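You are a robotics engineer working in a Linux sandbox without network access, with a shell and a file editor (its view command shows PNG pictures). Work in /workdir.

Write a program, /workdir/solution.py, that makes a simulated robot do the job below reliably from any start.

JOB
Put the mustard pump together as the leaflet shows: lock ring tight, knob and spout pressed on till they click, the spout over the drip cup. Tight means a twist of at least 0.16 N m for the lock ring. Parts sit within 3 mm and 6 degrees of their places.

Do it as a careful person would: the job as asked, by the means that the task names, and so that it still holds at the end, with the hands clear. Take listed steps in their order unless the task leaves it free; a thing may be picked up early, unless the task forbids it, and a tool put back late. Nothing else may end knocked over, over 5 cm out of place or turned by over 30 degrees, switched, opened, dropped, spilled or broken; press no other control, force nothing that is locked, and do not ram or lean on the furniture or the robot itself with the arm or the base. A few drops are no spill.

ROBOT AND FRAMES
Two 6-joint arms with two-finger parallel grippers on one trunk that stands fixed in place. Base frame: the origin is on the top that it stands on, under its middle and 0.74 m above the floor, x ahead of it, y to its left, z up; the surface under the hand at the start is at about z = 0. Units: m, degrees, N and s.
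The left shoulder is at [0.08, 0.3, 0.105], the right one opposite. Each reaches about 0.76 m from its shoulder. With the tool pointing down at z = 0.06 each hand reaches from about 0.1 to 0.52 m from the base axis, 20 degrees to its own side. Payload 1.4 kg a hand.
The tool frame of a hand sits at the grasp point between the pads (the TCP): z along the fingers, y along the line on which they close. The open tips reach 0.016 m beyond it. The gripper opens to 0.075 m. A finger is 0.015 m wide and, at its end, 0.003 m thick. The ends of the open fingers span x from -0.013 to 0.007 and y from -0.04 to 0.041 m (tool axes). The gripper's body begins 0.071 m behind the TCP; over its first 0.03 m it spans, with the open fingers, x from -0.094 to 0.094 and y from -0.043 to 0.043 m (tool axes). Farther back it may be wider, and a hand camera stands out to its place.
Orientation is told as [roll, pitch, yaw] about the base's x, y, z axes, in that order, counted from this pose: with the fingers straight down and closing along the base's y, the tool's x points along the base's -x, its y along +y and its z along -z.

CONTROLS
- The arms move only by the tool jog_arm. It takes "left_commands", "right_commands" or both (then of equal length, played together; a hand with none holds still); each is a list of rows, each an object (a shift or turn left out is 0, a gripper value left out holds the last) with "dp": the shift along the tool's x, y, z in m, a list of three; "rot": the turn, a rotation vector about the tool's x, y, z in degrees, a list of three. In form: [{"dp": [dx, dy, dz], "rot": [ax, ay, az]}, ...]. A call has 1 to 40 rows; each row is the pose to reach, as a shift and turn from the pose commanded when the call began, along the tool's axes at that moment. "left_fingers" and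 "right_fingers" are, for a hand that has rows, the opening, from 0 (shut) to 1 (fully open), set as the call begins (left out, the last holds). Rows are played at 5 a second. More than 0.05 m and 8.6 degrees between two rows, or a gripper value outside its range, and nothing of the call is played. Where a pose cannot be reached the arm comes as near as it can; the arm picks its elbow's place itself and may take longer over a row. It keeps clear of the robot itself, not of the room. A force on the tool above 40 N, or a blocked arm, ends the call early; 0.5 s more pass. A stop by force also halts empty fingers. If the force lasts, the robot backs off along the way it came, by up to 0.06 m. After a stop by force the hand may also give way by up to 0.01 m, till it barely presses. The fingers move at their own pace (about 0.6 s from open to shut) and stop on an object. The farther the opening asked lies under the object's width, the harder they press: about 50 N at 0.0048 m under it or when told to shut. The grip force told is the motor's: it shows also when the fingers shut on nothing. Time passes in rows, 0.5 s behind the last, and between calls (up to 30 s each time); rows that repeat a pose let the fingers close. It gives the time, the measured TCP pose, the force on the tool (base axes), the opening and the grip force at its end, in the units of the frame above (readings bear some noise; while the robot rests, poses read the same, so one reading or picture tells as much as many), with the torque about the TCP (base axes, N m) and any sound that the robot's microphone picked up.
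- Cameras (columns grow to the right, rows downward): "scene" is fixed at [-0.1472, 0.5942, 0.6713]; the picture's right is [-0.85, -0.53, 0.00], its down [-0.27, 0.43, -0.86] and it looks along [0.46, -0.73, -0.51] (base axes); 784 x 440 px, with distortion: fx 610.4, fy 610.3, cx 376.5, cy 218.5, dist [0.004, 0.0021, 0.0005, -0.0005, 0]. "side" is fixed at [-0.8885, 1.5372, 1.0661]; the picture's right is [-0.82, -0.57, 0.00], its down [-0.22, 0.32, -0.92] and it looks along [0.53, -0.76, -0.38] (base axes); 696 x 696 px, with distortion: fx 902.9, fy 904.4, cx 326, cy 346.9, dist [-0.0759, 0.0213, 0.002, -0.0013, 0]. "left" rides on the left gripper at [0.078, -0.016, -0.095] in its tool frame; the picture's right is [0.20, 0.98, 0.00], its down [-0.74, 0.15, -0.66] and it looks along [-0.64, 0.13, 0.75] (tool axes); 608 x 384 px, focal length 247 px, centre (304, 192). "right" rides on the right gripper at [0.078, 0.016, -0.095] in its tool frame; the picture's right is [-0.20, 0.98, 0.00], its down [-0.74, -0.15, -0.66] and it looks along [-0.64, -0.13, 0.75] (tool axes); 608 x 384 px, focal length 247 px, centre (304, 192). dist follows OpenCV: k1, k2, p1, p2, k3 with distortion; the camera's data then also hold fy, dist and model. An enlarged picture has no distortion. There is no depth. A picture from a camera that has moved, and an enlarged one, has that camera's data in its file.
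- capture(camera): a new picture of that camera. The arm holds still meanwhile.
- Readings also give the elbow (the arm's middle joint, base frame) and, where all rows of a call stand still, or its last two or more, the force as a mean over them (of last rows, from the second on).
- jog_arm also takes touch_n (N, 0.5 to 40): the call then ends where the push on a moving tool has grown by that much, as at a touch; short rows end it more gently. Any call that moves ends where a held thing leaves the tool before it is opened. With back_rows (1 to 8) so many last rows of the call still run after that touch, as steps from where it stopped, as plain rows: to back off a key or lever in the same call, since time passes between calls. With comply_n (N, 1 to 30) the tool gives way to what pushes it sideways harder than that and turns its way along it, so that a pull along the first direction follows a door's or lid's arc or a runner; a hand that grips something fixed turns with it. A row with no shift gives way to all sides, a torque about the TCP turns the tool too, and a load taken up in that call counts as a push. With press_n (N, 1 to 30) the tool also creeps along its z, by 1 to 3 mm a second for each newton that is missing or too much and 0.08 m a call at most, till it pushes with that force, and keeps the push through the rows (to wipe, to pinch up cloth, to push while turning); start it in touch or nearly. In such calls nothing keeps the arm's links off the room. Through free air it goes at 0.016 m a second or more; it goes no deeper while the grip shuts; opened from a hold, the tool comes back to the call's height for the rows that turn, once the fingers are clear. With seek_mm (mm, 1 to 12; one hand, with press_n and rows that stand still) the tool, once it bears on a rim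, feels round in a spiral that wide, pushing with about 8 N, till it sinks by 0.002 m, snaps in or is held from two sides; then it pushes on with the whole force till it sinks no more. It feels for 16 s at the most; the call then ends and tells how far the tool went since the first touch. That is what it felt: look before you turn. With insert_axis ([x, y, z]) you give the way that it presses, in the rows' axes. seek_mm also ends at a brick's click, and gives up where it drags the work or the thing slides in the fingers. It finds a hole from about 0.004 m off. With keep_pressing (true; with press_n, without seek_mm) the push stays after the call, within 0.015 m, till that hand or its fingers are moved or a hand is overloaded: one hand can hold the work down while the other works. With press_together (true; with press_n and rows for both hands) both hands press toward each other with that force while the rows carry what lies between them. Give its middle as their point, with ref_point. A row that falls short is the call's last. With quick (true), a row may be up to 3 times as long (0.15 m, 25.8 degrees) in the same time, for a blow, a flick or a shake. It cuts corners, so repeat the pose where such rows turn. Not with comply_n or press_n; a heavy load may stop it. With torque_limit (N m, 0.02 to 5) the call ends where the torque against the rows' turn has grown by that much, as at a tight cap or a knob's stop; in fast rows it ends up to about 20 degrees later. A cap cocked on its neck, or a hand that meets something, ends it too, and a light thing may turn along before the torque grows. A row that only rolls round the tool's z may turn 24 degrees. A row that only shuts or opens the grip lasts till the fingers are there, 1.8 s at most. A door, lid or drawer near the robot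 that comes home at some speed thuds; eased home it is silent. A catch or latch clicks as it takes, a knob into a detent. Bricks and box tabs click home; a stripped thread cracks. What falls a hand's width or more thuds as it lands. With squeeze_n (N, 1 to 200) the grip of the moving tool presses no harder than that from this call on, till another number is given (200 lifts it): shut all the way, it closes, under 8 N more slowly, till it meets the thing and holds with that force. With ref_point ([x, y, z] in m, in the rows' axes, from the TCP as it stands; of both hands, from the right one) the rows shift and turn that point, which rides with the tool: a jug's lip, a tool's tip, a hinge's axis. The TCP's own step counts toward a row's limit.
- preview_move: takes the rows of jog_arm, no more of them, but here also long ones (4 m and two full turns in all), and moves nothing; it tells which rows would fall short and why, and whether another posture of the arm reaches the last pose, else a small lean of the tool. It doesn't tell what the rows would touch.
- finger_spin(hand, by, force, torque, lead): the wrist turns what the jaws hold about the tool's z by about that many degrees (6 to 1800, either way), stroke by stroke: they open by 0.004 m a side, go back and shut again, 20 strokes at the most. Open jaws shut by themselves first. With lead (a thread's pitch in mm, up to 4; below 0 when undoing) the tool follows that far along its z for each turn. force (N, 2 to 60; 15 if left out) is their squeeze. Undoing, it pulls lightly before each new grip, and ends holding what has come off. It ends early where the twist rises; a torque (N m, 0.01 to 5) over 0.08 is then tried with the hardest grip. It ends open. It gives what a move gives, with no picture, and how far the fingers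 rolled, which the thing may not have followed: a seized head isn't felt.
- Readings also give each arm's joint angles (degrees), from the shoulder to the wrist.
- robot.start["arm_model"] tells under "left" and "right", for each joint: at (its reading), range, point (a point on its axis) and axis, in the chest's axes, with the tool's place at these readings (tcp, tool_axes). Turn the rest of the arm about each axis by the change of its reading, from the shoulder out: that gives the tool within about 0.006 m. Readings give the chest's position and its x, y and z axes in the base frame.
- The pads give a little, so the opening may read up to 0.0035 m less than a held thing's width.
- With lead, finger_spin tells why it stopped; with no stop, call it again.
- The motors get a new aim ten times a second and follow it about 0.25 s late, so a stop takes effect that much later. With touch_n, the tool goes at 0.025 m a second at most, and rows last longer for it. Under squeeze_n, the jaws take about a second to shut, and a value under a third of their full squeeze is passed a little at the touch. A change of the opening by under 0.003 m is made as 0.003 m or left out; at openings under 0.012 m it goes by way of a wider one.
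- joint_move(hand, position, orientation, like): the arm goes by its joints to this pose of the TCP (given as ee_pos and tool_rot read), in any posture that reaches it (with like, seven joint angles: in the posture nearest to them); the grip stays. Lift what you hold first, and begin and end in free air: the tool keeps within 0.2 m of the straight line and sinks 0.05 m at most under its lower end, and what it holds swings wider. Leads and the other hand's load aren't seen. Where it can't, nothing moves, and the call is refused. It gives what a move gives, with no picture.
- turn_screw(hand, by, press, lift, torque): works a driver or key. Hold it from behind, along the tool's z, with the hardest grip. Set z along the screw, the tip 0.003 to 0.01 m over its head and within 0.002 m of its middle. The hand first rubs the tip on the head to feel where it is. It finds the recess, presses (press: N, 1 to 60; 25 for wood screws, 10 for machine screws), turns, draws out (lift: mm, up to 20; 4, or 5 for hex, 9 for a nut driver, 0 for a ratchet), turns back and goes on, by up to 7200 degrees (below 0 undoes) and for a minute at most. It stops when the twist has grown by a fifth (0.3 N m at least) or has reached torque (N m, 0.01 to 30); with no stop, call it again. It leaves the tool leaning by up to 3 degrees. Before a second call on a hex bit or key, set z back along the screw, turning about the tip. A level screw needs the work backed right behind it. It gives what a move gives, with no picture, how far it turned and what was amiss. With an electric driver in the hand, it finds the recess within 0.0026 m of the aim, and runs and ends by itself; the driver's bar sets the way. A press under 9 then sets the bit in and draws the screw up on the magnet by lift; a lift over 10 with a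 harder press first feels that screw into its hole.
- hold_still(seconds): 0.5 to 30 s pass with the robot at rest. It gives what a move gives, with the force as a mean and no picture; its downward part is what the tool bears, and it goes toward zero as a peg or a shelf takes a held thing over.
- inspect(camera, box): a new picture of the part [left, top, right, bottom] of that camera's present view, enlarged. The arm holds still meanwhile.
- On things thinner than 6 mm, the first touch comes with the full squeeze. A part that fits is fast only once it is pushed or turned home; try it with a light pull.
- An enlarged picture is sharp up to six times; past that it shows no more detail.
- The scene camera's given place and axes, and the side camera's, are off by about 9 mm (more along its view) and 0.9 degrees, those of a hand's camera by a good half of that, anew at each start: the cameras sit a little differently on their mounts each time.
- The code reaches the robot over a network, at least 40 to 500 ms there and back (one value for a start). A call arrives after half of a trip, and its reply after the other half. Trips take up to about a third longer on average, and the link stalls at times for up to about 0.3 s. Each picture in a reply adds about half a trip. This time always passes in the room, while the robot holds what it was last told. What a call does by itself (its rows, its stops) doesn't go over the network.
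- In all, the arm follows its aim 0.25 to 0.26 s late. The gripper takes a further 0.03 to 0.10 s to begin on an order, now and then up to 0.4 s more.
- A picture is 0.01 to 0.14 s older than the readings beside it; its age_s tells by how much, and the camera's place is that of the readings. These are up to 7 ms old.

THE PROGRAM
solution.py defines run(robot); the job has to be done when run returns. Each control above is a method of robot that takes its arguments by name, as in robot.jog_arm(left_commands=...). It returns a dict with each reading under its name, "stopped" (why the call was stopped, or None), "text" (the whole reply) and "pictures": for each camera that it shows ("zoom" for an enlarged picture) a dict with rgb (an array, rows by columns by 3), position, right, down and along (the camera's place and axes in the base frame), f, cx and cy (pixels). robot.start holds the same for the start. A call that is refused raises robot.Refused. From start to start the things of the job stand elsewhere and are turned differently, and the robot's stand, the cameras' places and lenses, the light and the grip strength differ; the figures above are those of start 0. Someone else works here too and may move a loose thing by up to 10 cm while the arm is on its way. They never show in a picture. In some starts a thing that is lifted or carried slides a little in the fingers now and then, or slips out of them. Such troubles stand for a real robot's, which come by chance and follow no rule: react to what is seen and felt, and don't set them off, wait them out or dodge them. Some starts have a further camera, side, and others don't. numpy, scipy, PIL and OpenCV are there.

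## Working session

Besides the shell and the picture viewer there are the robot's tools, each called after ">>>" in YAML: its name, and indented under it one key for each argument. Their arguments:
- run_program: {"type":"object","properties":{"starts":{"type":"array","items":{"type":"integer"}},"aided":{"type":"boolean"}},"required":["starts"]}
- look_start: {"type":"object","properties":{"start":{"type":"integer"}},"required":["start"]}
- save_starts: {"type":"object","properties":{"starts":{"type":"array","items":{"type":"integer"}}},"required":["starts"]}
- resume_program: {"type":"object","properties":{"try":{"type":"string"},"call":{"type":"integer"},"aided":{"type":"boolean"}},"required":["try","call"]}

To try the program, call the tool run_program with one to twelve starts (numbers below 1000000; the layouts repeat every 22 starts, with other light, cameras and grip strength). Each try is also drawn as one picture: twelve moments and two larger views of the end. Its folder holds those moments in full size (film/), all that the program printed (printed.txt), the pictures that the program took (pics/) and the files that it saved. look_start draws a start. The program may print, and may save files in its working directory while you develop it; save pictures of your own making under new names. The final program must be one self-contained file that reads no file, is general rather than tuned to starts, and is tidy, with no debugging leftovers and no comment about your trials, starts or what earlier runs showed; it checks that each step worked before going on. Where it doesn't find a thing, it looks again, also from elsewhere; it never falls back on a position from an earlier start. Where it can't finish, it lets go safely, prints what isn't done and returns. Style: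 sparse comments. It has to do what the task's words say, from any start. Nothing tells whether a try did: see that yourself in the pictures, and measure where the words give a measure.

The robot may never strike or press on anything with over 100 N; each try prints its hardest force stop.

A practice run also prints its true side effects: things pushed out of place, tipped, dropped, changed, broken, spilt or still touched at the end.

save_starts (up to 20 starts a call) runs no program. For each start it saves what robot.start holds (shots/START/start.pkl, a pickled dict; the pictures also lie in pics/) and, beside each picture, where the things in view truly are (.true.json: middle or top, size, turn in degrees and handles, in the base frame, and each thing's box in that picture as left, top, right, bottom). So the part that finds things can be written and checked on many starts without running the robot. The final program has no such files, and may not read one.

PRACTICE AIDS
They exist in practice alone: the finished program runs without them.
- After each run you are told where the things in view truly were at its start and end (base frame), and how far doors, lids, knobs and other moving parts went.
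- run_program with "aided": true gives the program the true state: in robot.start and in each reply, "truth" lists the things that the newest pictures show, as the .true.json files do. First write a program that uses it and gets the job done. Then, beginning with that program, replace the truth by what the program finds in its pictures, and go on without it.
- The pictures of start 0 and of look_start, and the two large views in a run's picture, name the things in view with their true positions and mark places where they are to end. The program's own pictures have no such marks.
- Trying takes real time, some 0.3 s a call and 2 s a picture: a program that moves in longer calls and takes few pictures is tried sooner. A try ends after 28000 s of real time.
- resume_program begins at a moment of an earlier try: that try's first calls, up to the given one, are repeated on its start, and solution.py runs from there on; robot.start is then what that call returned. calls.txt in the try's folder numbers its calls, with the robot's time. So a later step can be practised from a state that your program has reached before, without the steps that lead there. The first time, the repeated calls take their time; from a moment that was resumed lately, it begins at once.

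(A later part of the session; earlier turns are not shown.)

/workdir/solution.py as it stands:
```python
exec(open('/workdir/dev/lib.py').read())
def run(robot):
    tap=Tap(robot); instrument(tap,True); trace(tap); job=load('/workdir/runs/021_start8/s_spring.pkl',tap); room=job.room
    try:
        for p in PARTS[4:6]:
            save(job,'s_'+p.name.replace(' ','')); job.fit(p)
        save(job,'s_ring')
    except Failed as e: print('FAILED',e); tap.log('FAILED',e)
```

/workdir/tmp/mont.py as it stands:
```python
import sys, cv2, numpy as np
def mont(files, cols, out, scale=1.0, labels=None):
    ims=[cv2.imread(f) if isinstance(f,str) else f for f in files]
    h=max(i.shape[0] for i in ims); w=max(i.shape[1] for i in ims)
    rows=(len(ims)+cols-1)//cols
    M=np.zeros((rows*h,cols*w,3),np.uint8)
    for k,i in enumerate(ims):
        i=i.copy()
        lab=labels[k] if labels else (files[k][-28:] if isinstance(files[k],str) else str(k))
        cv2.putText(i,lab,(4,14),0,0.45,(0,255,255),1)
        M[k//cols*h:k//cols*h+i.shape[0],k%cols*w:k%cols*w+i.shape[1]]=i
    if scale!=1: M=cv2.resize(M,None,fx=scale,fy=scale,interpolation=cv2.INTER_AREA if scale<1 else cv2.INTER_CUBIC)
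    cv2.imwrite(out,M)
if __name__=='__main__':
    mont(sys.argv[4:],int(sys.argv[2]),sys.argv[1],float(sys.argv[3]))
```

```bash
cd /workdir; cat src/g_motion.py src/h_room.py
```

```text
# ---------------------------------------------------------------- moving

STIFFNESS = np.array([80, 80, 80, 40, 10, 10])
FRICTION = np.array([0.25, 0.65, 0.85, 0.95, 0.5, 0.55]) * DEG
OPENING = 0.075
RAISED = np.array([0, -25, 85, 60, 90, 0]) * DEG


def shake(rows, first, last):
    """Alternating joint offsets that work the joints through their friction."""
    return (np.linspace(first, last, rows) * (-1) ** np.arange(rows))[:, None] * FRICTION * [1, 1, -1, 1, -1, 1]


def read_tool(reply, hand):
    R = Rotation.from_euler("xyz", reply[hand + "_tool_rot"], degrees=True).as_matrix()
    return pose(R, np.array(reply[hand + "_ee_pos"])) @ DOWN


class Arm:
    def __init__(self, room, hand):
        self.room, self.hand, self.camera = room, hand, hand + " camera"
        self.aim, self.held, self.hold, self.gap = self.q, None, None, OPENING
        self.bend, self.lead, self.friction = np.zeros(6), np.zeros(6), FRICTION

    @property
    def q(self):
        return self.room.belief.q[self.hand]

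    @property
    def other(self):
        return next(arm for arm in self.room.arms if arm is not self)

    def tool(self, q=None):
        return forward(self.hand, (self.q if q is None else q) + self.room.belief.joint_error(self.hand))

    def carried(self, name):
        """The pose in the tool's frame of something that rides on it."""
        return inv(self.tool()) @ self.room.belief.pose(name)

    def solve(self, T):
        """Joint angles for tool poses, and how far they keep from the arm's limits."""
        q, left = inverse(self.hand, T)
        q = q - self.room.belief.joint_error(self.hand)
        return q, np.minimum(np.minimum(q - LIMITS[0], LIMITS[1] - q).min(-1), (left - 0.004) * 8)

    def load(self):
        return np.zeros((0, 4)) if self.held is None else moved(self.carried(self.held), self.held.balls)

    def cloud(self, q=None):
        q = self.q if q is None else q
        hand = moved(self.tool(q), hand_balls(self.hand, self.gap, False))
        return Cloud(np.vstack([hand, arm_balls(self.hand, q)])), np.eye(4)

    def solids(self, T=None, gap=None):
        """The hand's exact shape at a tool pose; where none is given, as it is now and with the arm."""
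        arm = [] if T is not None else [(Cloud(arm_balls(self.hand, self.q)), np.eye(4))]
        T, gap = self.tool() if T is None else T, self.gap if gap is None else gap
        body = Cloud(hand_balls(self.hand, gap)[-len(BODY_BALLS):])
        return [(FINGERS[side], T @ shift([0, side * gap / 2, 0])) for side in (1, -1)] + [(body, T)] + arm

    def room_left(self, qs, things, gap=None, fine=False, load=np.zeros((0, 4))):
        """The least gap between the arm and the things, or the arm itself, at each set of joint angles."""
        gap, T = self.gap if gap is None else gap, self.tool(qs)
        arm = arm_balls(self.hand, qs + self.room.belief.joint_error(self.hand))
        rough = moved(T, np.vstack([hand_balls(self.hand, gap, False), load]))
        own = (length(rough[:, ::2, None, :3] - arm[:, None, :6, :3]) - rough[:, ::2, None, 3]).min((1, 2)) - 0.035
        hand = moved(T, np.vstack([hand_balls(self.hand, gap), load])) if fine else rough
        return np.minimum(np.minimum(clearance(things, hand), clearance(things, arm)), own)

    def give(self, q, push):
        """How far the soft joints yield to the load's weight and to a push down through it."""
        if self.held is None:
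            return np.zeros(6)
        point = apply(self.carried(self.held), self.held.shape.centre[None] * [[1, 1, 1], [0, 0, 1]])
        forces = self.held.weight, -push
        return sum(jacobian(self.hand, q, p)[2] * f for p, f in zip(point, forces)) / STIFFNESS

    def play(self, aims, push=0, **options):
        """Plays rows of joint angles, ending with a push in N. Gives the last reply."""
        if "fingers" in options:
            options[self.hand + "_fingers"] = float(np.clip(options.pop("fingers") / OPENING, 0, 1))
        bend, at = self.give(aims[-1], push), self.aim + self.bend
        share = ramp(np.arange(1, len(aims) + 1), 0, max(len(aims) - 3, 1))[:, None]
        way = np.vstack([at, aims + self.bend + share * (bend - self.bend)])
        pieces = (self.strides(way) * 0.73).astype(int) + 1
        rows = np.vstack([np.linspace(a, b, n + 1)[1:] for a, b, n in zip(way, way[1:], pieces)])
        for chunk in np.array_split(rows, (len(rows) + 39) // 40):
            steps, at = untwist(inv(forward(self.hand, at)) @ forward(self.hand, chunk)), chunk[-1]
            options[self.hand + "_commands"] = [{"dp": s[:3].tolist(), "rot": (s[3:] / DEG).tolist()} for s in steps]
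            reply = self.room.read(self.room.robot.jog_arm(**options))
            if reply["stopped"]:
                self.aim, self.bend = self.q, np.zeros(6)
                raise Failed("the %s arm was stopped: %s" % (self.hand, reply["stopped"]))
        self.aim, self.bend = aims[-1], bend
        return reply

    def follow(self, qs, dwell=2, **options):
        """Plays a way with each joint led by its friction, and comes to rest at its end."""
        qs, at, self.lead, leads = np.vstack([qs, [qs[-1]] * dwell]), self.q, np.zeros(6), []
        for q in np.vstack([qs[1:], qs[-1]]):
            moving = np.abs(q - at) > 0.1 * DEG
            self.lead, at = np.where(moving, np.sign(q - at), self.lead), np.where(moving, q, at)
            leads.append(self.lead * self.friction)
        return self.play(np.vstack([qs + leads, qs[-1]]), **options)

    def strides(self, qs):
        """The steps between joint angles, in rows at full pace."""
        T = forward(self.hand, qs)
        step = untwist(inv(T[:-1]) @ T[1:])
        return np.max([length(step[:, :3]) / 0.035, length(step[:, 3:]) / (6 * DEG),
                       np.abs(np.diff(qs, axis=0)).max(1) / (8 * DEG)], axis=0)

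    def rows(self, corners, pace=1.0, things=()):
        """Rows through the corners that start and end gently and go slowly close to the things."""
        way = [self.aim] + list(corners)
        fine = np.vstack([way[0]] + [np.linspace(a, b, 41)[1:] for a, b in zip(way, way[1:])])
        care = np.interp(self.room_left(fine[1:], things, load=self.load()), [0.005, 0.03], [3.5, 1])
        s = np.r_[0, np.cumsum(self.strides(fine) * care + 1e-9)] / pace
        n = int(s[-1]) + 3
        speed = np.minimum(np.minimum(np.arange(1, n + 1), np.arange(n, 0, -1)), 2.5)
        at = np.cumsum(speed) / speed.sum() * s[-1]
        return np.stack([np.interp(at, s, joint) for joint in fine.T], -1)

    def route(self, goal, things, gap):
        """Corners of a free way through the joints' space."""
        load, rng = self.load(), self.room.rng
        ends = np.array([self.q, goal])
        tight = np.minimum(self.room_left(ends, things, gap, load=load) - 0.002, 0.025)

        def free(a, b):
            qs = np.linspace(a, b, int(np.abs(a - b).max() / (2 * DEG)) + 3)
            away = length(self.tool(qs)[:, None, :3, 3] - self.tool(ends)[:, :3, 3])
            need = (tight + 0.2 * (away - 0.04).clip(0) * (away / 0.15).clip(0, 1)).min(1).clip(None, 0.025)
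            return (self.room_left(qs, things, gap, load=load) >= need).all()

        if tight[1] < -0.015:
            return None
        if free(*ends):
            return [goal]
        for count in (40, 120, 300):
            nodes = ends[0] + rng.choice([0, 0, 0.3, 0.5, 0.7, 1, 1], (count, 1)) * (ends[1] - ends[0])
            nodes[:, 1:4] += rng.uniform(0, 1, (count, 1)) ** 1.5 * (RAISED - nodes)[:, 1:4]
            nodes += rng.normal(size=nodes.shape) * rng.uniform(0, count / 8 * DEG, (count, 1))
            off, T = rng.uniform(0, 0.13, (3, count // 2)), self.tool(ends)[np.arange(count // 2) % 2]
            off[1:] *= rng.random(off[1:].shape) < 0.5
            aside = shift(0.3 * off[2, :, None] * rng.normal(size=(count // 2, 3)))
            nodes = np.vstack([nodes, self.solve(aside @ raised(drawn_back(T, off[1]), off[0]))[0]])
            nodes = nodes.clip(LIMITS[0] + 3 * DEG, LIMITS[1] - 3 * DEG)
            nodes = np.vstack([ends, nodes[self.room_left(nodes, things, gap, load=load) > tight.min()]])
            W = cdist(nodes * [1, 1, 1, 0.7, 0.5, 0.4], nodes * [1, 1, 1, 0.7, 0.5, 0.4]) + 0.2
            W[0, 1] = W[1, 0] = 0
            checked = set()
            for _ in range(4 * count):
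                before, way = shortest_path(W, "D", return_predecessors=True, indices=1)[1], [0]
                if before[0] < 0:
                    break
                while way[-1] != 1:
                    way.append(before[way[-1]])
                for a, b in sorted(zip(way, way[1:]), key=min):
                    if (a, b) not in checked and not free(nodes[a], nodes[b]):
                        W[a, b] = W[b, a] = 0
                        break
                    checked.add((a, b))
                else:
                    return list(nodes[way[1:]])
        return None

    def travel(self, goal, fingers=None):
        """Goes to joint angles round whatever is in the way. An empty hand may open or close meanwhile."""
        gap = self.gap if fingers is None else max(self.gap, fingers)
        if np.abs(goal - self.q).max() < 0.5 * DEG and abs(self.gap - (fingers or self.gap)) < 3 * MM:
            return
        things = lambda: self.room.things(self.held) + [self.other.cloud()]
        apart = self.room_left(goal[None], [self.other.cloud()], gap, load=self.load())[0] > 0.015
        corners = self.route(goal, things(), gap) if apart else None
        if corners is None and self.other.held is None and not self.other.parked():
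            self.other.park()
            corners = self.route(goal, things(), gap)
        if corners is None:
            raise NoWay("no free way for the %s arm" % self.hand)
        self.follow(self.rows(corners, 0.8 if self.held else 1.0, things()), 4, **({} if fingers is None else {"fingers": fingers}))
        if length((self.tool() - self.tool(goal))[:3, 3]) > 0.03:
            raise Failed("the %s arm fell short" % self.hand)
        self.learn(0.6)

    def learn(self, share):
        """Puts the last move's miss down partly to a lasting offset and partly to friction."""
        miss = self.q - self.aim
        self.aim = self.aim + share * miss
        self.friction = np.clip(0.95 * self.friction + 0.05 * FRICTION - 0.3 * self.lead * miss.clip(-FRICTION, FRICTION),
                                0.7 * FRICTION, 1.7 * FRICTION)

    def rest(self):
        return RAISED - np.array([40, 0, 0, 0, 0, 0]) * DEG

    def parked(self):
        return np.abs(self.q - self.rest()).max() < 6 * DEG

    def park(self):
        if not self.parked():
            self.travel(self.rest())

    def line(self, T, step=0.01):
        """Joint angles along a straight way of the tool from its aim to T."""
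        start = self.tool(self.aim)
        d = untwist(inv(start) @ T)
        n = int(max(length(d[:3]), length(d[3:]) * 0.15) / step) + 1
        return self.solve(start @ twist(np.linspace(0, 1, n + 1)[1:, None] * d))[0].clip(*LIMITS)

    def glide(self, T, step=0.01, **options):
        self.follow(self.line(T, step), **options)

    def settle(self, T, within=1.0 * MM, tries=3, step=0.008, point=np.zeros(3)):
        """Brings the tool to rest at T. Gives how far a point of it is off."""
        for _ in range(tries):
            self.glide(T, step)
            self.learn(0.4)
            off = length((self.tool() - T)[:3] @ np.r_[point, 1])
            if off < within:
                break
        return off

    def grip(self, gap, squeeze=200):
        self.play([self.aim] * 5, fingers=gap, squeeze_n=squeeze)


# ---------------------------------------------------------------- the room

def grid(xs, ys, z):
    return np.array([(x, y, z) for x in xs for y in ys], float)


def doubt_of(part, T, mm, deg, axes=np.eye(4), pivot=None):
    """A covariance for a part at T, less the turns that leave a round part as it is."""
    cov, A = spread(mm, deg, inv(axes) @ T, part.shape.centre if pivot is None else pivot), np.eye(6)
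    for k in () if part in (LID, SPRING, SPOUT) else (3, 4, 5) if part is BALL else (5,):
        A[:, k] = np.r_[np.cross(np.eye(3)[k - 3], part.shape.centre), 0, 0, 0]
    return A @ cov @ A.T + 1e-10 * np.eye(6)


class Room:
    """The robot, what it knows of its surroundings, and its ways of looking."""

    def __init__(self, robot):
        self.robot, self.belief, self.rng = robot, Belief(), np.random.default_rng(1)
        self.arms, self.mounts, self.lenses, self.greys, self.clutter = [], {}, {}, {}, []
        self.read(robot.start)
        self.arms = [Arm(self, hand) for hand in SIDE]
        for arm in self.arms:
            pic = self.lenses[arm.camera] = Picture(robot.start["pictures"][arm.hand])
            self.mounts[arm.camera] = inv(read_tool(robot.start, arm.hand)) @ pic.T
            self.belief.put(arm.camera, arm.hand, pic.T, spread((3.5, 3.5, 5.5), 0.35))
        pic = self.lenses["scene"] = Picture(robot.start["pictures"]["scene"])
        self.belief.put("scene", None, pic.T, spread((6, 6, 12), 0.6))

    def read(self, reply):
        for hand in SIDE:
            self.belief.set_joints(hand, inverse(hand, read_tool(reply, hand))[0])
        for arm in self.arms:
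            arm.gap = reply[arm.hand + "_finger_gap"]
        return reply

    def pose(self, name):
        return self.belief.pose(name)

    def shape(self, name):
        return {"board": BOARD, "well": WELL}.get(name) or name.shape

    def hang(self, part, parent, T, mm, deg, axes=np.eye(4)):
        """Sets where a part is and on what, with the doubt along the given axes."""
        self.belief.put(part, parent, T, doubt_of(part, T, mm, deg, axes))

    def loosen(self, part, mm, deg, axes=np.eye(4)):
        self.belief.renew(part, doubt_of(part, self.pose(part), mm, deg, axes), 1.0)

    def loosen_well(self, mm=2.0, deg=1.5):
        self.belief.renew("well", spread((mm, mm, 0), (0, 0, deg)), 1.0)

    def solids(self, *without):
        """The board, the well and the parts whose places are known."""
        return [(self.shape(name), self.pose(name)) for name in ["board", "well"] + PARTS
                if name in self.belief and name not in without]

    def things(self, *without):
        """Everything that an arm has to keep clear of."""
        behind = [(shape, self.pose("board")) for shape in (LEAFLET, WALL)] if "board" in self.belief else []
        return FIXTURES + behind + self.solids(*without) + self.clutter

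    def screens(self, *without):
        return self.solids(*without) + FIXTURES[1:]

    def picture(self, camera, points=None):
        """A new picture, enlarged round the points if there are any."""
        name, lens = camera.split()[0], self.lenses[camera]
        if points is None:
            data = self.robot.capture(camera=name)["pictures"][name]
        else:
            lens.T = self.pose(camera)
            u = lens.project(points)[0].clip(0, lens.size)
            half = np.minimum(np.maximum(np.ptp(u, axis=0) / lens.size, 1 / 6).max(), 1) * lens.size / 2
            middle = ((u.min(0) + u.max(0)) / 2).clip(half, lens.size - half)
            box = np.r_[middle - half, middle + half].round().astype(int).tolist()
            data = self.robot.inspect(camera=name, box=box)["pictures"]["zoom"]
        pic = Picture(data)
        pic.camera = camera
        for arm in self.arms:
            if arm.camera == camera:
                self.belief.set_joints(name, inverse(name, pic.told @ inv(self.mounts[camera]))[0])
                pic.blockers = self.blockers(arm, arm.gap)
        pic.T, pic.grey = self.pose(camera), self.greys.get(camera, pic.grey)
        pic.blockers += [(s, inv(pic.T) @ T) for arm in self.arms if arm.camera != camera for s, T in arm.solids()]
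        return pic

    def blockers(self, arm, gap):
        B = inv(arm.carried(arm.camera))
        return [(FINGERS[side], B @ shift([0, side * gap / 2, 0])) for side in (1, -1)] + [(PALM, B)]

    def observe(self, pic, name, least=0.45, searches=1, without=()):
        """Fits a thing in a picture and, if it is really seen there, takes that in. Gives the fit."""
        pic.T = self.pose(pic.camera)
        fit = fit_pose(self.shape(name), self.pose(name), [pic], self.belief.doubt(pic.camera, name),
                       self.screens(name, *without), searches=searches, slack=(0.3 + 0.5 * (name == "board")) * MM)
        fit.good = fit.score > least and fit.count > 20
        if fit.good:
            self.belief.absorb(pic.camera, name, inv(pic.T) @ fit.T, 0.25 * fit.info)
            pic.T = self.pose(pic.camera)
        return fit

    def sight_fingers(self, arm):
        """Finds how the camera sits on the hand, from the open fingers."""
        pic = self.picture(arm.camera, apply(arm.tool(), np.array([[0, 0.06, -0.03], [0, -0.06, -0.03], [0, 0, 0.04]])))
        pic.blockers = []
        fit = fit_pose(OPEN_FINGERS, arm.tool(), [pic], self.belief.doubt(arm.camera, arm.hand))
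        if fit.score > 0.6:
            self.belief.absorb(arm.camera, arm.hand, inv(pic.T) @ fit.T, fit.info)
        return fit.score > 0.6

    def find_board(self, pics):
        """The board's rough place: where it is bluer than round it, with the yellow jar in its middle."""
        places = grid(np.arange(0.2, 0.52, 0.008), np.arange(-0.5, 0.5, 0.008), 0)
        inner = grid((-0.13, -0.07, 0, 0.07, 0.13), (-0.28, -0.22, -0.16, 0.16, 0.22, 0.28), 0.012)
        outer = np.vstack([grid((-0.17, 0.17), np.linspace(-0.28, 0.28, 8), 0.005),
                           grid(np.linspace(-0.13, 0.13, 5), (-0.32, 0.32), 0.005)])
        jar = np.vstack([grid((-0.05, 0, 0.05), (-0.04, 0, 0.04), z) for z in (0.05, 0.13)])
        score = 0
        for pic in pics:
            colours = lambda X: pic.colour(pic.rgb_at(pic.project(places[:, None] + X)[0], 1))
            blue = lambda F: (F[..., 2] - F[..., 1] - np.median(F[..., 2] - F[..., 1])).clip(0, 0.4).mean(1)
            F = colours(jar)
            score = score + blue(colours(inner)) - blue(colours(outer)) + 0.3 * likeness(F, "yellow").mean(1)
        return shift(places[score.argmax()])

    def balance(self, pic):
        """Sets a picture's grey from the board's colour."""
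        X = apply(self.pose("board"), grid(np.linspace(-0.14, 0.14, 15), np.linspace(-0.29, 0.29, 30), 0.012))
        X = X[pic.sees(X, self.screens("board"))]
        if len(X) > 40:
            pic.grey = pic.grey + np.median(pic.colour(pic.rgb_at(pic.project(X)[0])), axis=0) - BOARD_COLOUR
            self.greys[pic.camera] = pic.grey

    def register(self, pic):
        """Sets a picture right by the well and the board. Tells whether either was seen."""
        pic.T = self.pose(pic.camera)
        self.balance(pic)
        seen = [self.observe(pic, name, 0.35, 2).good for name in ("board", "well")]
        self.balance(pic)
        return any(seen)

    def high_views(self, arm, cells, count=250):
        """Random postures well above the table: joint angles, and how well each shows each cell."""
        q = self.rng.uniform(np.array([-70, -40, 45, 35, 45, -112]) * DEG, np.array([80, 45, 125, 84, 135, 112]) * DEG,
                             (40 * count, 6))
        C = arm.tool(q) @ arm.carried(arm.camera)
        Y = apply(inv(C), cells[:: len(cells) // 20 + 1])
        ahead = ((np.abs(Y[..., 0]) < Y[..., 2]) & (np.abs(Y[..., 1] / Y[..., 2] + 0.35) < 0.4)).mean(1)
        low = moved(arm.tool(q), hand_balls(arm.hand, OPENING, False))
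        height = (low[..., 2] - low[..., 3]).min(1)
        keep = np.flatnonzero((ahead > 0.3) & (height > 0.19) & (height < 0.32))[:2 * count]
        keep = keep[arm.room_left(q[keep], self.things() + [arm.other.cloud()], OPENING) > 0.035][:count]
        lens, worth = self.lenses[arm.camera], []
        lens.blockers = self.blockers(arm, OPENING)
        for lens.T in C[keep]:
            ray = lens.T[:3, 3] - cells
            worth.append(lens.sees(cells, self.solids("board")) * (unit(ray)[:, 2] * 0.35 / length(ray).clip(0.3)) ** 2)
        return q[keep], C[keep, :3, 3], np.array(worth)

    def survey(self, arm, cells, count, pics):
        """Takes pictures from above that add the most to what the pictures so far show of the cells."""
        q, eyes, worth = self.high_views(arm, cells)
        if not len(q):
            return
        rays = unit(eyes[:, None] - cells)
        for _ in range(count):
            known = np.zeros(worth.shape)
            for pic in pics:
                alike = ramp((rays * unit(pic.T[:3, 3] - cells)).sum(-1), 0.5, 1)
                known += pic.sees(cells, self.solids("board")) * (0.3 + alike)
            gain = (worth * np.exp(-known)).sum(1)
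            arm.travel(q[(gain * (1 - 0.05 * np.abs(q - arm.q).max(1))).argmax()], OPENING)
            pic = self.picture(arm.camera)
            if self.register(pic):
                pics.append(pic)

    def post(self, arm, points, avoid=(), beside=(), without=(), height=(10, 60)):
        """Brings an arm to where its camera sees the points well, and across the views from beside."""
        middle, n, rng = points.mean(0), 5000, self.rng
        rays = (turn(EZ, rng.uniform(-np.pi, np.pi, n)) @ turn(EY, np.pi / 2 + rng.uniform(*height, n) * DEG)
                @ turn(EZ, rng.uniform(-np.pi, np.pi, n)))
        C = shift(middle) @ rays @ shift(-np.outer(rng.uniform(0.2, 0.33, n), EZ)) @ turn(EX, -15 * DEG)
        q, margin = arm.solve(C @ inv(arm.carried(arm.camera)))
        q = np.vstack([arm.q, q[margin > 5 * DEG][:500]])
        q = q[arm.room_left(q, self.things() + [arm.other.cloud(), *avoid], OPENING) > 0.028][:150]
        lens, screens, worth = self.lenses[arm.camera], self.screens(*without) + arm.other.solids() + list(avoid), []
        lens.blockers = self.blockers(arm, OPENING)
        for lens.T in arm.tool(q) @ arm.carried(arm.camera):
            ray = lens.T[:3, 3] - middle
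            across = [length(np.cross(unit(ray[:2]).tolist() + [0], unit((eye - middle) * [1, 1, 0]))) for eye in beside]
            worth.append(lens.sees(points, screens).mean() * (0.5 + 0.5 * min(across, default=1)) - 0.5 * length(ray))
        for k in np.argsort(0.06 * np.abs(q - arm.q).max(1) - worth - 0.06 * (q == arm.q).all(1))[:3]:
            try:
                return arm.travel(q[k], OPENING)
            except NoWay:
                pass

    def around(self, name, T=None, margin=0.012):
        """The corners of a box round a thing."""
        shape = self.shape(name)
        lo, hi = shape.lo - margin, shape.hi + margin
        corners = np.vstack([grid((lo[0], hi[0]), (lo[1], hi[1]), z) for z in (lo[2], hi[2])])
        return apply(self.pose(name) if T is None else T, corners)

    def calibrate(self):
        """Raises the arms, finds the board and takes the first pictures of it."""
        for arm in self.arms:
            up = arm.solve(shift([0, 0, 0.07]) @ arm.tool())[0].clip(LIMITS[0], LIMITS[1] - 3 * DEG)
            arm.follow(arm.rows([up, np.r_[up[0], RAISED[1:]], arm.rest()]), fingers=OPENING)
        scene = self.picture("scene", apply(self.lenses["scene"].T, np.array([[-1, -1, 0.1], [1, 1, 0.1]])))
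        B = self.find_board([scene])
        self.belief.put("board", None, B, spread((20, 20, 0.3), (0.03, 0.03, 1.5)))
        self.belief.put("well", "board", B @ shift([0, 0, 0.012]), spread((2, 2, 0.1), (0.03, 0.03, 1)))
        pics = [scene] * self.register(scene)
        cells = apply(B, grid(np.linspace(-0.27, 0.18, 12), np.linspace(-0.42, 0.42, 22), 0.03))
        for arm in self.arms:
            self.sight_fingers(arm)
            self.survey(arm, cells, 5, pics)
            self.sight_fingers(arm)
            arm.park()
        return pics
```

```bash
cd /workdir; cat src/j_plan.py src/k_job.py dev/lib.py; cat tmp/lg.sh
```

```text
# ---------------------------------------------------------------- choosing grips

SPINS = turn(EZ, np.arange(0, 360, 10) * DEG)
TILTS = turn(EY, np.arange(-180, 180, 7.5) * DEG)
APPROACH = 0.05


def open_gap(hold):
    return min(hold.width + 0.016, OPENING)


def loose_gap(hold):
    return min(hold.width + 0.011, OPENING)


@cache
def grips(part, hold):
    """The tool's poses in the part's frame, by kind and spin, and what each costs."""
    kinds = np.vstack([TILTS @ DOWN @ shift(-pad) for pad in hold.pads])
    G = hold.frame @ SPINS @ kinds[:, None]
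    tried = (G[:, :1] if part.round else G).reshape(-1, 4, 4)
    itself, rough = [(part.shape, np.eye(4))], hand_balls("left", open_gap(hold), False)
    free = clearance(itself, moved(tried, hand_balls("left", hold.width + 4 * MM)), 0.001) > 0
    for back in (0.015, 0.03, APPROACH):
        free[free] = clearance(itself, moved(drawn_back(tried[free], back), hand_balls("left", open_gap(hold))), 0.003) > 0.002
    price = hold.price + 0.4 * (np.arange(len(kinds)) // len(TILTS))
    cost = np.where(free.reshape(len(kinds), -1), price[:, None], np.inf) * np.ones(len(SPINS))
    useful = np.isfinite(cost).any(1)
    return G[useful], cost[useful]


def effort(arm, ways, gap, things, least=0.0, nearest=1):
    """The cost of each row of tool poses: infinite unless all can be taken. Only the nearest ones may be tight."""
    cost = np.full(len(ways), np.inf)
    q, margin = arm.solve(ways)
    ok, room = np.flatnonzero(margin.min(1) > 3 * DEG), np.full(len(ways), np.inf)
    for k in range(ways.shape[1]):
        if len(ok):
            left = arm.room_left(q[ok, k], things, gap, fine=True) - (k >= nearest) * 0.0015
            room[ok] = np.minimum(room[ok], left)
            ok = ok[left > least]
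    cost[ok] = (2 * ramp(margin[ok].min(1), 12 * DEG, 3 * DEG) + 1.5 * ramp(room[ok], 0.007, 0)
                + 0.8 * np.abs(q[ok, 0, 4] - np.pi / 2) + 0.3 * np.abs(q[ok, 0, 5]) + ramp(q[ok, 0, 0], 25 * DEG, 75 * DEG))
    return cost


class Planner:
    def __init__(self, room):
        self.room = room

    def goal(self, part):
        """Where a part belongs, going by the thing that takes it."""
        seat = self.room.pose("well") @ part.seat
        if part.base == "well":
            return seat
        mouth = part.seat[None, :3, 3] + part.entry * EZ
        offset = apply(self.room.pose(part.base) @ inv(part.base.seat), mouth) - apply(self.room.pose("well"), mouth)
        return shift(offset[0]) @ seat

    def placing(self, arm, part, hold, G):
        """The cost of setting the part in with each grip, and the height at which to let go."""
        tools, things = self.goal(part) @ G, self.room.things(part)
        cost, drops = np.full(len(G), np.inf), np.zeros(len(G))
        for drop in part.drops:
            k = np.flatnonzero(np.isinf(cost))
            low = raised(tools[k], drop)
            ways = np.stack([low, drawn_back(low, APPROACH / 2), drawn_back(low, APPROACH),
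                             raised(tools[k], max(part.entry, drop) + 0.015)], 1)
            cost[k], drops[k] = effort(arm, ways, loose_gap(hold), things, 0.001) + 30 * (drop - part.drops[0]), drop
            k = k[np.isfinite(cost[k])]
            cost[k[clearance(things, moved(raised(tools[k], drop), finger_balls(hold.width)), 0.002) < 0.001]] = np.inf
        return cost + 1.5 * np.arccos(-tools[:, 2, 2].clip(-1, 1)), drops

    def placing_costs(self, arm, part, hold):
        G, price = grips(part, hold)
        cost, ok = np.full(price.shape, np.inf), np.isfinite(price)
        cost[ok] = self.placing(arm, part, hold, G[ok])[0]
        return cost.min(1, keepdims=True) * np.ones(len(SPINS)) if part.round else cost

    def picking(self, arm, part, hold, G):
        tools = self.room.pose(part) @ G
        ways = np.stack([tools, drawn_back(tools, APPROACH / 2), drawn_back(tools, APPROACH), raised(tools, 0.035)], 1)
        return effort(arm, ways, open_gap(hold), self.room.things(part), -0.0005)

    def picking_costs(self, arm, part, hold):
        G, price = grips(part, hold)
        cost, ok = price.copy(), np.isfinite(price)
        cost[ok] += self.picking(arm, part, hold, G[ok])
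        return cost

    def first_grip(self, part):
        """The arm, hold and grip with which to pick a part up."""
        options = []
        for arm in self.room.arms:
            for hold in part.holds:
                cost = self.picking_costs(arm, part, hold)
                if np.isfinite(cost).any():
                    cost = cost + self.placing_costs(arm, part, hold)
                    options.append((cost.min(), arm, hold, grips(part, hold)[0].reshape(-1, 4, 4)[cost.argmin()]))
        best = min(options, key=lambda option: option[0], default=(np.inf,))
        if np.isinf(best[0]):
            raise Failed("no grip for the " + part.name)
        return best


# ---------------------------------------------------------------- the job

class Job:
    def __init__(self, robot):
        self.room = Room(robot)
        self.plan, self.seated = Planner(self.room), []

    def gauge(self, cameras, part, bases=(), points=None):
        """Measures a part, and what it is to meet, with each camera. Gives in how many it was seen."""
        room = self.room
        pics = [room.picture(camera, room.around(part) if points is None else points) for camera in cameras]
        for pic in pics:
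            for name in bases:
                room.observe(pic, name)
        for arm in room.arms:
            if arm.held is part:
                self.catch_slip(arm, pics)
        return sum(room.observe(pic, part).good for pic in pics)

    def catch_slip(self, arm, pics):
        """Looks whether the held part has slid or turned between the pads."""
        room, part = self.room, arm.held
        for pic in pics:
            pic.T = room.pose(pic.camera)
        T, screens = room.pose(part), room.screens(part)
        fit = lambda T, mm, deg: fit_pose(part.shape, T, pics, doubt_of(
            part, T, (mm, 0.7, mm), (0.7, deg, 0.7), arm.tool(), arm.hold.frame[:3, 3]), screens, slack=0.7 * MM)
        down = -T[:3, 2] if part is SPRING else -EZ
        same = fit(T, 1, 1)
        slid = max((fit(shift(k * PITCH * down) @ T, 3, 5) for k in range(-1, 4)), key=Fit.merit)
        if slid.merit() > same.merit() + 0.04:
            room.hang(part, arm.hand, slid.T, (2, 0.5, 2), (0.7, 2, 0.7), arm.tool())
        else:
            room.loosen(part, (0.4, 0.1, 0.4), (0.1, 0.5, 0.1), arm.tool())

    def grasp(self, arm, part, hold, G):
        room = self.room
        arm.travel(arm.solve(drawn_back(room.pose(part) @ G, APPROACH))[0], open_gap(hold))
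        room.register(room.picture(arm.camera))
        room.loosen(part, (2, 2, 0.3), (0.5, 0.5, 2))
        if not self.gauge([arm.camera], part):
            raise Failed("the %s is not where it was" % part.name)
        self.gauge(["scene"], part)
        arm.settle(drawn_back(room.pose(part) @ G, 0.025), tries=1)
        self.gauge([arm.camera], part)
        for _ in range(3):
            arm.settle(room.pose(part) @ G, step=0.005, tries=2)
            self.gauge([arm.camera], part)
            if length((arm.tool() - room.pose(part) @ G)[:3, 3]) < (1.3 if part is BALL else 2) * MM:
                break
        arm.grip(0, part.squeeze)
        if not -4 * MM < arm.gap - hold.width < 1.5 * MM:
            raise Failed("the grip missed the " + part.name)
        H = arm.carried(part)
        centre, axis = (H @ hold.frame)[:3, 3], (H @ hold.frame)[:3, 2]
        H = shift(-centre[1] * EY) @ about(centre, swing(axis, unit(axis * [1, 0, 1]))) @ H
        room.hang(part, arm.hand, arm.tool() @ H, (1.5, 0.5, 1.5), (1, 2, 1), arm.tool())
        arm.held, arm.hold = part, hold

    def pick(self, part):
        cost, arm, hold, G = self.plan.first_grip(part)
        self.grasp(arm, part, hold, G)
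        arm.glide(raised(arm.tool(), 0.045), 0.004)
        self.gauge([arm.camera], part)
        return arm

    def bases(self, part):
        return ["well"] + [base for base in (LID, BARREL, PLUNGER) if base in self.seated]

    def site(self, part, top):
        """The corners of a box round where a part goes in."""
        goal = self.plan.goal(part)
        mouth = goal[:3, 3] + part.entry * EZ
        return np.vstack([self.room.around(part, raised(goal, top)), mouth + grid((-0.04, 0.04), (-0.04, 0.04), -0.035)])

    def misfit(self, part, T):
        """How far a part is from T sideways, at its worst corner, and how far above it."""
        d = self.room.around(part, margin=0) - self.room.around(part, T, 0)
        return (length(d[:, :2]) * np.repeat([1, 0.5], 4)).max(), d[:, 2].mean()

    def place(self, arm, part):
        room, watcher = self.room, arm.other
        spins = SPINS if part.round else SPINS[:1]
        cost, drops = self.plan.placing(arm, part, arm.hold, spins @ inv(arm.carried(part)))
        if np.isinf(cost.min()):
            raise Failed("the %s can't be set in as it is held" % part.name)
        spin, drop = spins[cost.argmin()], drops[cost.argmin()]
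        hover = max(part.entry, drop) + 0.006
        goal = lambda: self.plan.goal(part) @ spin
        tool = lambda height: raised(goal(), height) @ inv(arm.carried(part))
        arm.travel(arm.solve(tool(hover + 0.02))[0])
        sweep = [arm.cloud(arm.solve(T)[0]) for T in (tool(drop), drawn_back(tool(drop), APPROACH))]
        room.post(watcher, self.site(part, hover), sweep, [room.pose(arm.camera)[:3, 3]], PARTS)
        cameras = [arm.camera, watcher.camera, "scene"]
        for attempt in range(3):
            room.loosen_well(0.5 + attempt, 0.5 + attempt)
            self.gauge(cameras, part, self.bases(part), self.site(part, hover + 0.02))
            for _ in range(4):
                arm.settle(tool(hover), 0.7 * MM, point=arm.carried(part)[:3, 3])
                self.gauge(cameras[:2], part, self.bases(part), self.site(part, hover))
                if self.misfit(part, goal())[0] < 1 * MM:
                    break
            if self.lower(arm, part, goal, tool, drop):
                return cameras
            arm.glide(tool(hover + 0.005), 0.004)
        raise Failed("the %s does not go in" % part.name)

    def lower(self, arm, part, goal, tool, end):
        """Lowers a part in stages, feeling round where it catches. Tells whether it got down to end."""
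        height = lambda: self.misfit(part, goal())[1]
        beyond = 0.004 * (end == 0)
        level = height()
        while level > end:
            level = level - 0.016 if level - end > 0.02 else end
            arm.glide(tool(level - beyond * (level == end)), 0.002)
            if height() > level + 0.003 and not (end and height() < end + 0.006):
                a = np.linspace(0, 5 * np.pi, 30)
                r = np.interp(a, [0, 4 * np.pi, 5 * np.pi], [0.001, 0.004, 0])
                T = shift(np.c_[r * np.cos(a), r * np.sin(a), 0 * a]) @ tool(max(level, height() - 0.01) - beyond)
                arm.follow(arm.solve(T)[0])
                if height() > max(level, (T[-1] - tool(0))[2, 3]) + 0.003:
                    return False
        return True

    def release(self, arm):
        part, room = arm.held, self.room
        T = room.pose(part)
        arm.play([arm.q])
        arm.grip(loose_gap(arm.hold))
        arm.held = None
        room.hang(part, "well", T, 1.5, 1.5)
        arm.glide(drawn_back(arm.tool(), APPROACH), 0.007)

    def fit(self, part):
        arm = self.pick(part)
        cameras = self.place(arm, part)
        self.release(arm)
        T, goal = self.room.pose(part), self.plan.goal(part)
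        self.room.hang(part, "well", raised(T, goal[2, 3] - T[2, 3]), (1, 1, 3), (1.5, 1.5, 1))
        self.room.loosen_well()
        self.gauge(cameras, part, self.bases(part), self.site(part, 0))
        self.seated.append(part)
import glob,sys,pickle,json,os,time
sys.path.insert(0,'/workdir/tmp')
from mont import mont
for _f in sorted(glob.glob('/workdir/src/*.py')): exec(compile(open(_f).read(),_f,'exec'))
np.set_printoptions(precision=2,suppress=True,linewidth=170)
def draw(pic,items,things=(),gamma=.8,scale=1,crop=None,pad=25):
    im=(255*(pic.levels[0][...,::-1]/255)**gamma).astype(np.uint8).copy()
    o=np.zeros(2); us=[outline_in(pic,s,T,things,700) for s,T in items]
    if crop:
        U=np.vstack([u[0] for u in us])
        if len(U)<3: return np.zeros((crop,crop,3),np.uint8)
        c=(U.min(0)+U.max(0))/2; h=(U.max(0)-U.min(0)).max()/2+pad; scale=crop/2/h; o=c-h
    size=(crop,crop) if crop else tuple((pic.size*scale).astype(int))
    im=cv2.warpAffine(im,np.array([[scale,0,-o[0]*scale],[0,scale,-o[1]*scale]]),size,flags=cv2.INTER_CUBIC)
    for u,n,st,J in us:
        for p,s in zip((u-o)*scale,st): cv2.circle(im,(int(round(p[0])),int(round(p[1]))),1 if scale>1.5 else 0,(0,255,0) if s>=0 else (255,0,255),-1)
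    return im
def fmt(T): 
    return '[%6.1f %6.1f %6.1f] yaw %6.1f lean %4.1f'%(*(T[:3,3]*1e3),heading(T)/DEG,lean(T)/DEG)
TN={'drip cup':'drip cup','lid':'pump lid','barrel':'pump barrel','ball':'valve ball','plunger':'pump plunger','lock ring':'lock ring','knob':'pump knob','spout':'pump spout','spring':'pump spring'}
class Tap:
    """dev wrapper of the robot: logs calls, keeps the newest truth"""
    def __init__(s,robot):
        s.robot=robot; s.start=robot.start; s.truth={t['name']:t for t in robot.start.get('truth',[])}; s.n=0; s.clock=0; s.last=robot.start
        s.obs=[]; s.Refused=robot.Refused; s.f=open('log.txt','w'); s.t0=time.process_time()
    def log(s,*a):
        if s.obs: o=s.obs; s.obs=[]; s.log(' obs',' | '.join(o))
        print('#%d t%.0f c%.0f'%(s.n,s.clock,time.process_time()-s.t0),*a,file=s.f,flush=True)
    def __getattr__(s,k):
        def call(**kw):
            r=getattr(s.robot,k)(**kw); s.n+=1
            for t in r.get('truth') or []: s.truth[t['name']]=t
            if 'clock' in r: s.clock=r['clock']; s.last=r
            if r.get('stopped'): s.log('STOPPED',r['stopped'])
            for key in r:
                if 'sound' in key or 'hear' in key: s.log('SOUND',key,r[key])
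            return r
        return call
def instrument(tap,save=False):
    global fit_pose
    orig=Room.observe
    def observe(self,pic,name,*a,**k):
        T0=self.pose(name); fit=orig(self,pic,name,*a,**k); nm=getattr(name,'name',name); c=self.shape(name).centre
        d=(apply(fit.T,c[None])-apply(T0,c[None]))[0]*1e3
        if fit.count: tap.obs.append('%s:%s %.2f%s/%d %.1f'%(pic.camera[0],nm[-5:],fit.score,'' if fit.good else '!',fit.count,length(d)))
        if save and fit.count and (nm not in('well','board') or save>1): cv2.imwrite('o%03d_%s_%s.jpg'%(tap.n,pic.camera[0],nm.replace(' ','')),draw(pic,[(self.shape(name),self.pose(name))],self.screens(name,*k.get('without',())))[::(1 if pic.camera=='scene' else -1),::(1 if pic.camera=='scene' else -1)])
        return fit
    Room.observe=observe
def slim(p): return dict(data=p.data,T=p.T,camera=p.camera,blockers=[('c',np.c_[s.c,s.r],B) if isinstance(s,Cloud) else ('s',[FINGERS[1],FINGERS[-1],PALM].index(s),B) for s,B in p.blockers],grey=p.grey)
def fat(d):
    p=Picture(d['data'],d['T'],[(Cloud(b[1]) if b[0]=='c' else (FINGERS[1],FINGERS[-1],PALM)[b[1]],b[2]) for b in d['blockers'] if isinstance(b,tuple)]); p.camera=d['camera']; p.grey=d['grey']; return p
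import copyreg
def _part(n): return next(p for p in PARTS if p.name==n)
class _P(pickle.Pickler):
    def persistent_id(s,o):
        if isinstance(o,Part): return ('p',o.name)
        if isinstance(o,Hold): return next(('h',p.name,p.holds.index(o)) for p in PARTS if o in p.holds)
        if isinstance(o,Tap): return ('t',)
        if isinstance(o,Picture): return ('pic',slim(o) if hasattr(o,'camera') else dict(data=o.data,T=o.T,camera=None,blockers=[],grey=o.grey))
        if isinstance(o,(Job,Room,Arm,Belief,Planner)) : return None
def save(job,name):
    objs=dict(job=job.__dict__.copy(),room=job.room.__dict__.copy(),belief=job.room.belief.__dict__,arms=[a.__dict__.copy() for a in job.room.arms])
    for k in ('room','plan','finder'): objs['job'].pop(k,None)
    for k in ('belief','arms','robot'): objs['room'].pop(k)
    for a in objs['arms']: a.pop('room')
    objs['n']=job.room.robot.n; objs['truth']=job.room.robot.truth
    _P(open(name+'.pkl','wb')).dump(objs); job.room.robot.log('SAVED',name)
def load(path,tap):
    class U(pickle.Unpickler):
        def persistent_load(s,i): return _part(i[1]) if i[0]=='p' else _part(i[1]).holds[i[2]] if i[0]=='h' else fat(i[1]) if i[0]=='pic' else tap
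    o=U(open(path,'rb')).load(); job=Job.__new__(Job); room=Room.__new__(Room); b=Belief(); b.__dict__.update(o['belief'])
    room.__dict__.update(o['room'],belief=b,robot=tap,arms=[])
    for a in o['arms']: arm=Arm.__new__(Arm); arm.__dict__.update(dict(bend=np.zeros(6),lead=np.zeros(6),friction=FRICTION),**a); arm.room=room; room.arms.append(arm)
    job.__dict__.update(o['job'],room=room,plan=Planner(room))
    if 'Finder' in globals(): job.finder=Finder(room)
    if tap is not None: tap.n=o['n']; tap.truth=o['truth']
    return job
def wrapm(cls,name,before=None,after=None):
    orig=getattr(cls,name)
    def f(self,*a,**k):
        if before: before(self,*a,**k)
        r=orig(self,*a,**k)
        if after: after(self,r,*a,**k)
        return r
    setattr(cls,name,f)
def trace(tap):
    L=tap.log
    wrapm(Arm,'settle',after=lambda s,r,T,*a,**k: L(' settle',s.hand[0],(s.tool()-T)[:3,3]*1e3))
    wrapm(Arm,'glide',after=lambda s,r,T,*a,**k: sys._getframe(2).f_code.co_name!='settle' and L(' glide',s.hand[0],'z %.1f'%(T[2,3]*1e3),(s.tool()-T)[:3,3]*1e3,'F',tap.last.get(s.hand+'_ft_force')))
    wrapm(Arm,'travel',after=lambda s,r,q,*a,**k: L(' travel',s.hand[0],np.round(q/DEG).astype(int),(s.tool()-s.tool(q))[:3,3]*1e3))
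    wrapm(Arm,'grip',after=lambda s,r,*a,**k: L(' grip',s.hand[0],'%.1f'%(s.gap*1e3),tap.last.get(s.hand+'_gripper_force')))
    wrapm(Room,'hang',before=lambda s,p,par,T,*a,**k: sys._getframe(2).f_code.co_name=='catch_slip' and L(' SLIP',(T-s.pose(p))[:3,3]*1e3))
    wrapm(Job,'misfit',after=lambda s,r,p,T: L(' misfit %.1f h %.1f'%(r[0]*1e3,r[1]*1e3),(s.room.pose(p)-T)[:2,3]*1e3))
    wrapm(Job,'fit',before=lambda s,p: L('=====',p.name),after=lambda s,r,p: L('DONE',p.name,'in well',fmt(inv(s.room.pose('well'))@s.room.pose(p)),'truth',[tap.truth[TN[p.name]].get(k) for k in('centre','yaw','tilt','foot_top_z')],[tap.truth['mustard well'][k] for k in('centre','yaw')]))
#!/bin/bash
# lg.sh RUN [from-pattern] : compact log
f=$(ls -d /workdir/runs/$1*|tail -1)/log.txt
awk -v p="${2:-=====}" 'index($0,p){f=1} f' $f | sed 's/  */ /g; s/\[ /[/g; s/ \]/]/g; s/ score / /; s/ moved / /; s/ deg$//' | cut -d' ' -f1,4- | cut -c1-${W:-220}
```

View /workdir/start0/pics/000_scene.png

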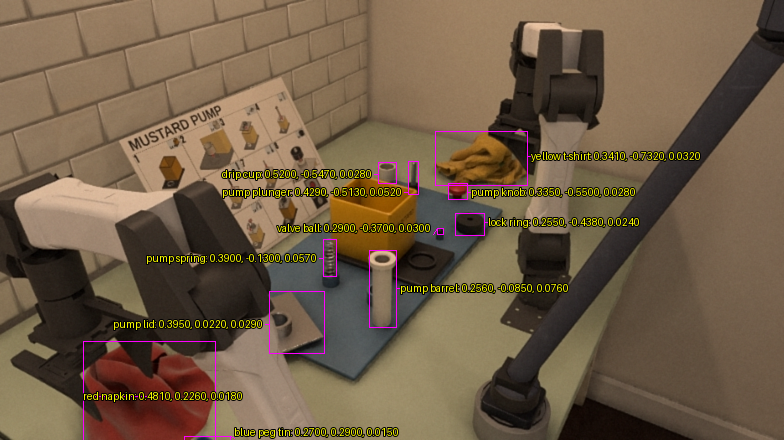

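```bash
cd /workdir; ls runs/022_start8 | head -60; ls runs/022_start8/film; cat runs/022_start8/printed.txt | head; tail -5 runs/022_start8/calls.txt; cat shots/8/pics/*scene*.true.json | head -c 3500; cat runs/017_start8/solution.py
```

```text
calls.txt
film
film.png
log.txt
o180_r_spring.jpg
o181_s_spring.jpg
o183_r_spring.jpg
o185_r_spring.jpg
o188_r_spring.jpg
o193_l_barrel.jpg
o193_l_lid.jpg
o193_l_spring.jpg
o193_r_barrel.jpg
o193_r_lid.jpg
o193_r_spring.jpg
o193_s_barrel.jpg
o193_s_lid.jpg
o193_s_spring.jpg
o198_l_barrel.jpg
o198_l_lid.jpg
o198_l_spring.jpg
o198_r_barrel.jpg
o198_r_lid.jpg
o198_r_spring.jpg
o203_l_barrel.jpg
o203_l_lid.jpg
o203_l_spring.jpg
o203_r_barrel.jpg
o203_r_lid.jpg
o203_r_spring.jpg
o207_l_barrel.jpg
o207_l_lid.jpg
o207_l_spring.jpg
o207_r_barrel.jpg
o207_r_lid.jpg
o207_r_spring.jpg
o212_l_barrel.jpg
o212_l_lid.jpg
o212_l_spring.jpg
o212_r_barrel.jpg
o212_r_lid.jpg
o212_r_spring.jpg
o221_l_barrel.jpg
o221_l_lid.jpg
o221_r_barrel.jpg
o221_r_lid.jpg
o221_s_barrel.jpg
o221_s_lid.jpg
o224_r_plunger.jpg
o225_s_plunger.jpg
o227_r_plunger.jpg
o230_r_plunger.jpg
o233_r_plunger.jpg
o237_l_barrel.jpg
o237_l_lid.jpg
o237_l_plunger.jpg
o237_r_barrel.jpg
o237_r_lid.jpg
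o237_r_plunger.jpg
o237_s_barrel.jpg
00_227s.png
01_239s.png
02_254s.png
03_268s.png
04_283s.png
05_298s.png
06_334s.png
07_357s.png
08_376s.png
09_398s.png
10_419s.png
11_432s.png
246 428.8 s jog_arm
247 431.6 s jog_arm
248 431.6 s inspect
249 431.7 s inspect
250 431.8 s inspect
{"time_s": 0.0, "things": [{"name": "drip cup", "centre": [0.5, -0.253, 0.028], "size": [0.042, 0.042, 0.032], "yaw": 50.0, "tilt": 0, "foot_top_z": [0.012, 0.044], "box": [228, 237, 255, 265]}, {"name": "pump lid", "centre": [0.474, 0.06, 0.029], "size": [0.114, 0.134, 0.034], "yaw": 174.0, "tilt": 0, "foot_top_z": [0.012, 0.046], "box": [244, 357, 320, 436]}, {"name": "pump barrel", "centre": [0.244, -0.065, 0.076], "size": [0.042, 0.042, 0.128], "yaw": -144.0, "tilt": 0, "foot_top_z": [0.012, 0.14], "box": [399, 243, 427, 313]}, {"name": "valve ball", "centre": [0.29, -0.32, 0.03], "size": [0.014, 0.014, 0.014], "yaw": 90.0, "tilt": 0, "foot_top_z": [0.023, 0.037]}, {"name": "pump spring", "centre": [0.39, -0.08, 0.057], "size": [0.022, 0.021, 0.09], "yaw": -90.0, "tilt": 0, "foot_top_z": [0.012, 0.102], "box": [312, 277, 328, 315]}, {"name": "pump plunger", "centre": [0.506, -0.386, 0.052], "size": [0.023, 0.022, 0.08], "yaw": 144.0, "tilt": 0, "foot_top_z": [0.012, 0.092], "box": [222, 177, 238, 214]}, {"name": "lock ring", "centre": [0.24, -0.385, 0.024], "size": [0.056, 0.056, 0.023], "yaw": 164.0, "tilt": 0, "foot_top_z": [0.012, 0.035], "box": [351, 171, 378, 197]}, {"name": "pump knob", "centre": [0.467, -0.467, 0.028], "size": [0.042, 0.042, 0.031], "yaw": -142.0, "tilt": 0, "foot_top_z": [0.012, 0.043], "box": [236, 167, 258, 186]}, {"name": "pump spout", "centre": [0.361, -0.442, 0.021], "size": [0.022, 0.082, 0.078], "yaw": -105.0, "tilt": 95, "foot_top_z": [0.007, 0.036], "box": [282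, 166, 320, 188]}, {"name": "red napkin", "centre": [0.481, 0.276, 0.018], "corners": [[0.355, 0.279, 0.002], [0.459, 0.161, 0.001], [0.558, 0.277, 0.019], [0.422, 0.384, 0.002]], "top_z": 0.052, "own_corners": [[0.499, 0.269, 0.008], [0.533, 0.195, 0.01], [0.459, 0.161, 0.001], [0.379, 0.378, 0.001]], "lies_open": 0.33}, {"name": "blue peg tin", "centre": [0.27, 0.34, 0.015], "size": [0.09, 0.12, 0.03], "yaw": -90.0, "tilt": 0, "foot_top_z": [0.0, 0.03]}, {"name": "clothes peg", "centre": [0.26, 0.245, 0.006], "size": [0.016, 0.072, 0.011], "yaw": -90.0, "tilt": 0, "foot_top_z": [0.0, 0.011]}, {"name": "mustard well", "centre": [0.34, -0.207, 0.077], "size": [0.13, 0.22, 0.13], "yaw": -89.0, "tilt": 0, "foot_top_z": [0.012, 0.142], "box": [267, 183, 402, 296]}, {"name": "blue drying board", "centre": [0.375, -0.205, 0.019], "size": [0.6, 0.3, 0.037], "yaw": -90.0, "tilt": 0, "foot_top_z": [0.0, 0.037], "box": [219, 154, 434, 410]}, {"name": "green fry carton", "centre": [0.37, 0.54, 0.012], "size": [0.054, 0.118, 0.024], "yaw": -90.0, "tilt": 0, "foot_top_z": [0.0, 0.025]}, {"name": "yellow t-shirt", "centre": [0.341, -0.682, 0.032], "corners": [[0.241, -0.753, 0.004], [0.29, -0.783, 0.004], [0.458, -0.635, 0.008], [0.385, -0.583, 0.002]], "top_z": 0.111, "own_corners": [[0.345, -0.761, 0.001], [0.337, -0.689, 0.001], [0.439, -0.633, 0.001], [0.264, -0.737, 0.001]], "lies_open": 0.21, "neck": [0.363, -0.598, 0.005], "box": [243, 79, 295, 148]}]}exec(open('/workdir/dev/lib.py').read())
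def run(robot):
    tap=Tap(robot); instrument(tap,True); trace(tap); job=Job(tap); room=job.room
    pics=room.calibrate(); b=room.belief
    pickle.dump(([slim(p) for p in pics],room.pose('board'),room.pose('well'),tap.truth),open('survey.pkl','wb'))
    off=room.pose('board')[:3,3]-np.r_[tap.truth['blue drying board']['centre'][:2],0]
    for p in PARTS:
        t=tap.truth[TN[p.name]]; T=shift(np.array(t['centre'])+off)@turn(EZ,(t['yaw']+90)*DEG)@shift(-p.shape.centre)
        room.hang(p,'board',T,(2,2,.4),(.3,.3,2))
    try:
        for p in PARTS[:6]:
            save(job,'s_'+p.name.replace(' ','')); job.fit(p)
        save(job,'s_ring')
    except Failed as e: print('FAILED',e); tap.log('FAILED',e)
```

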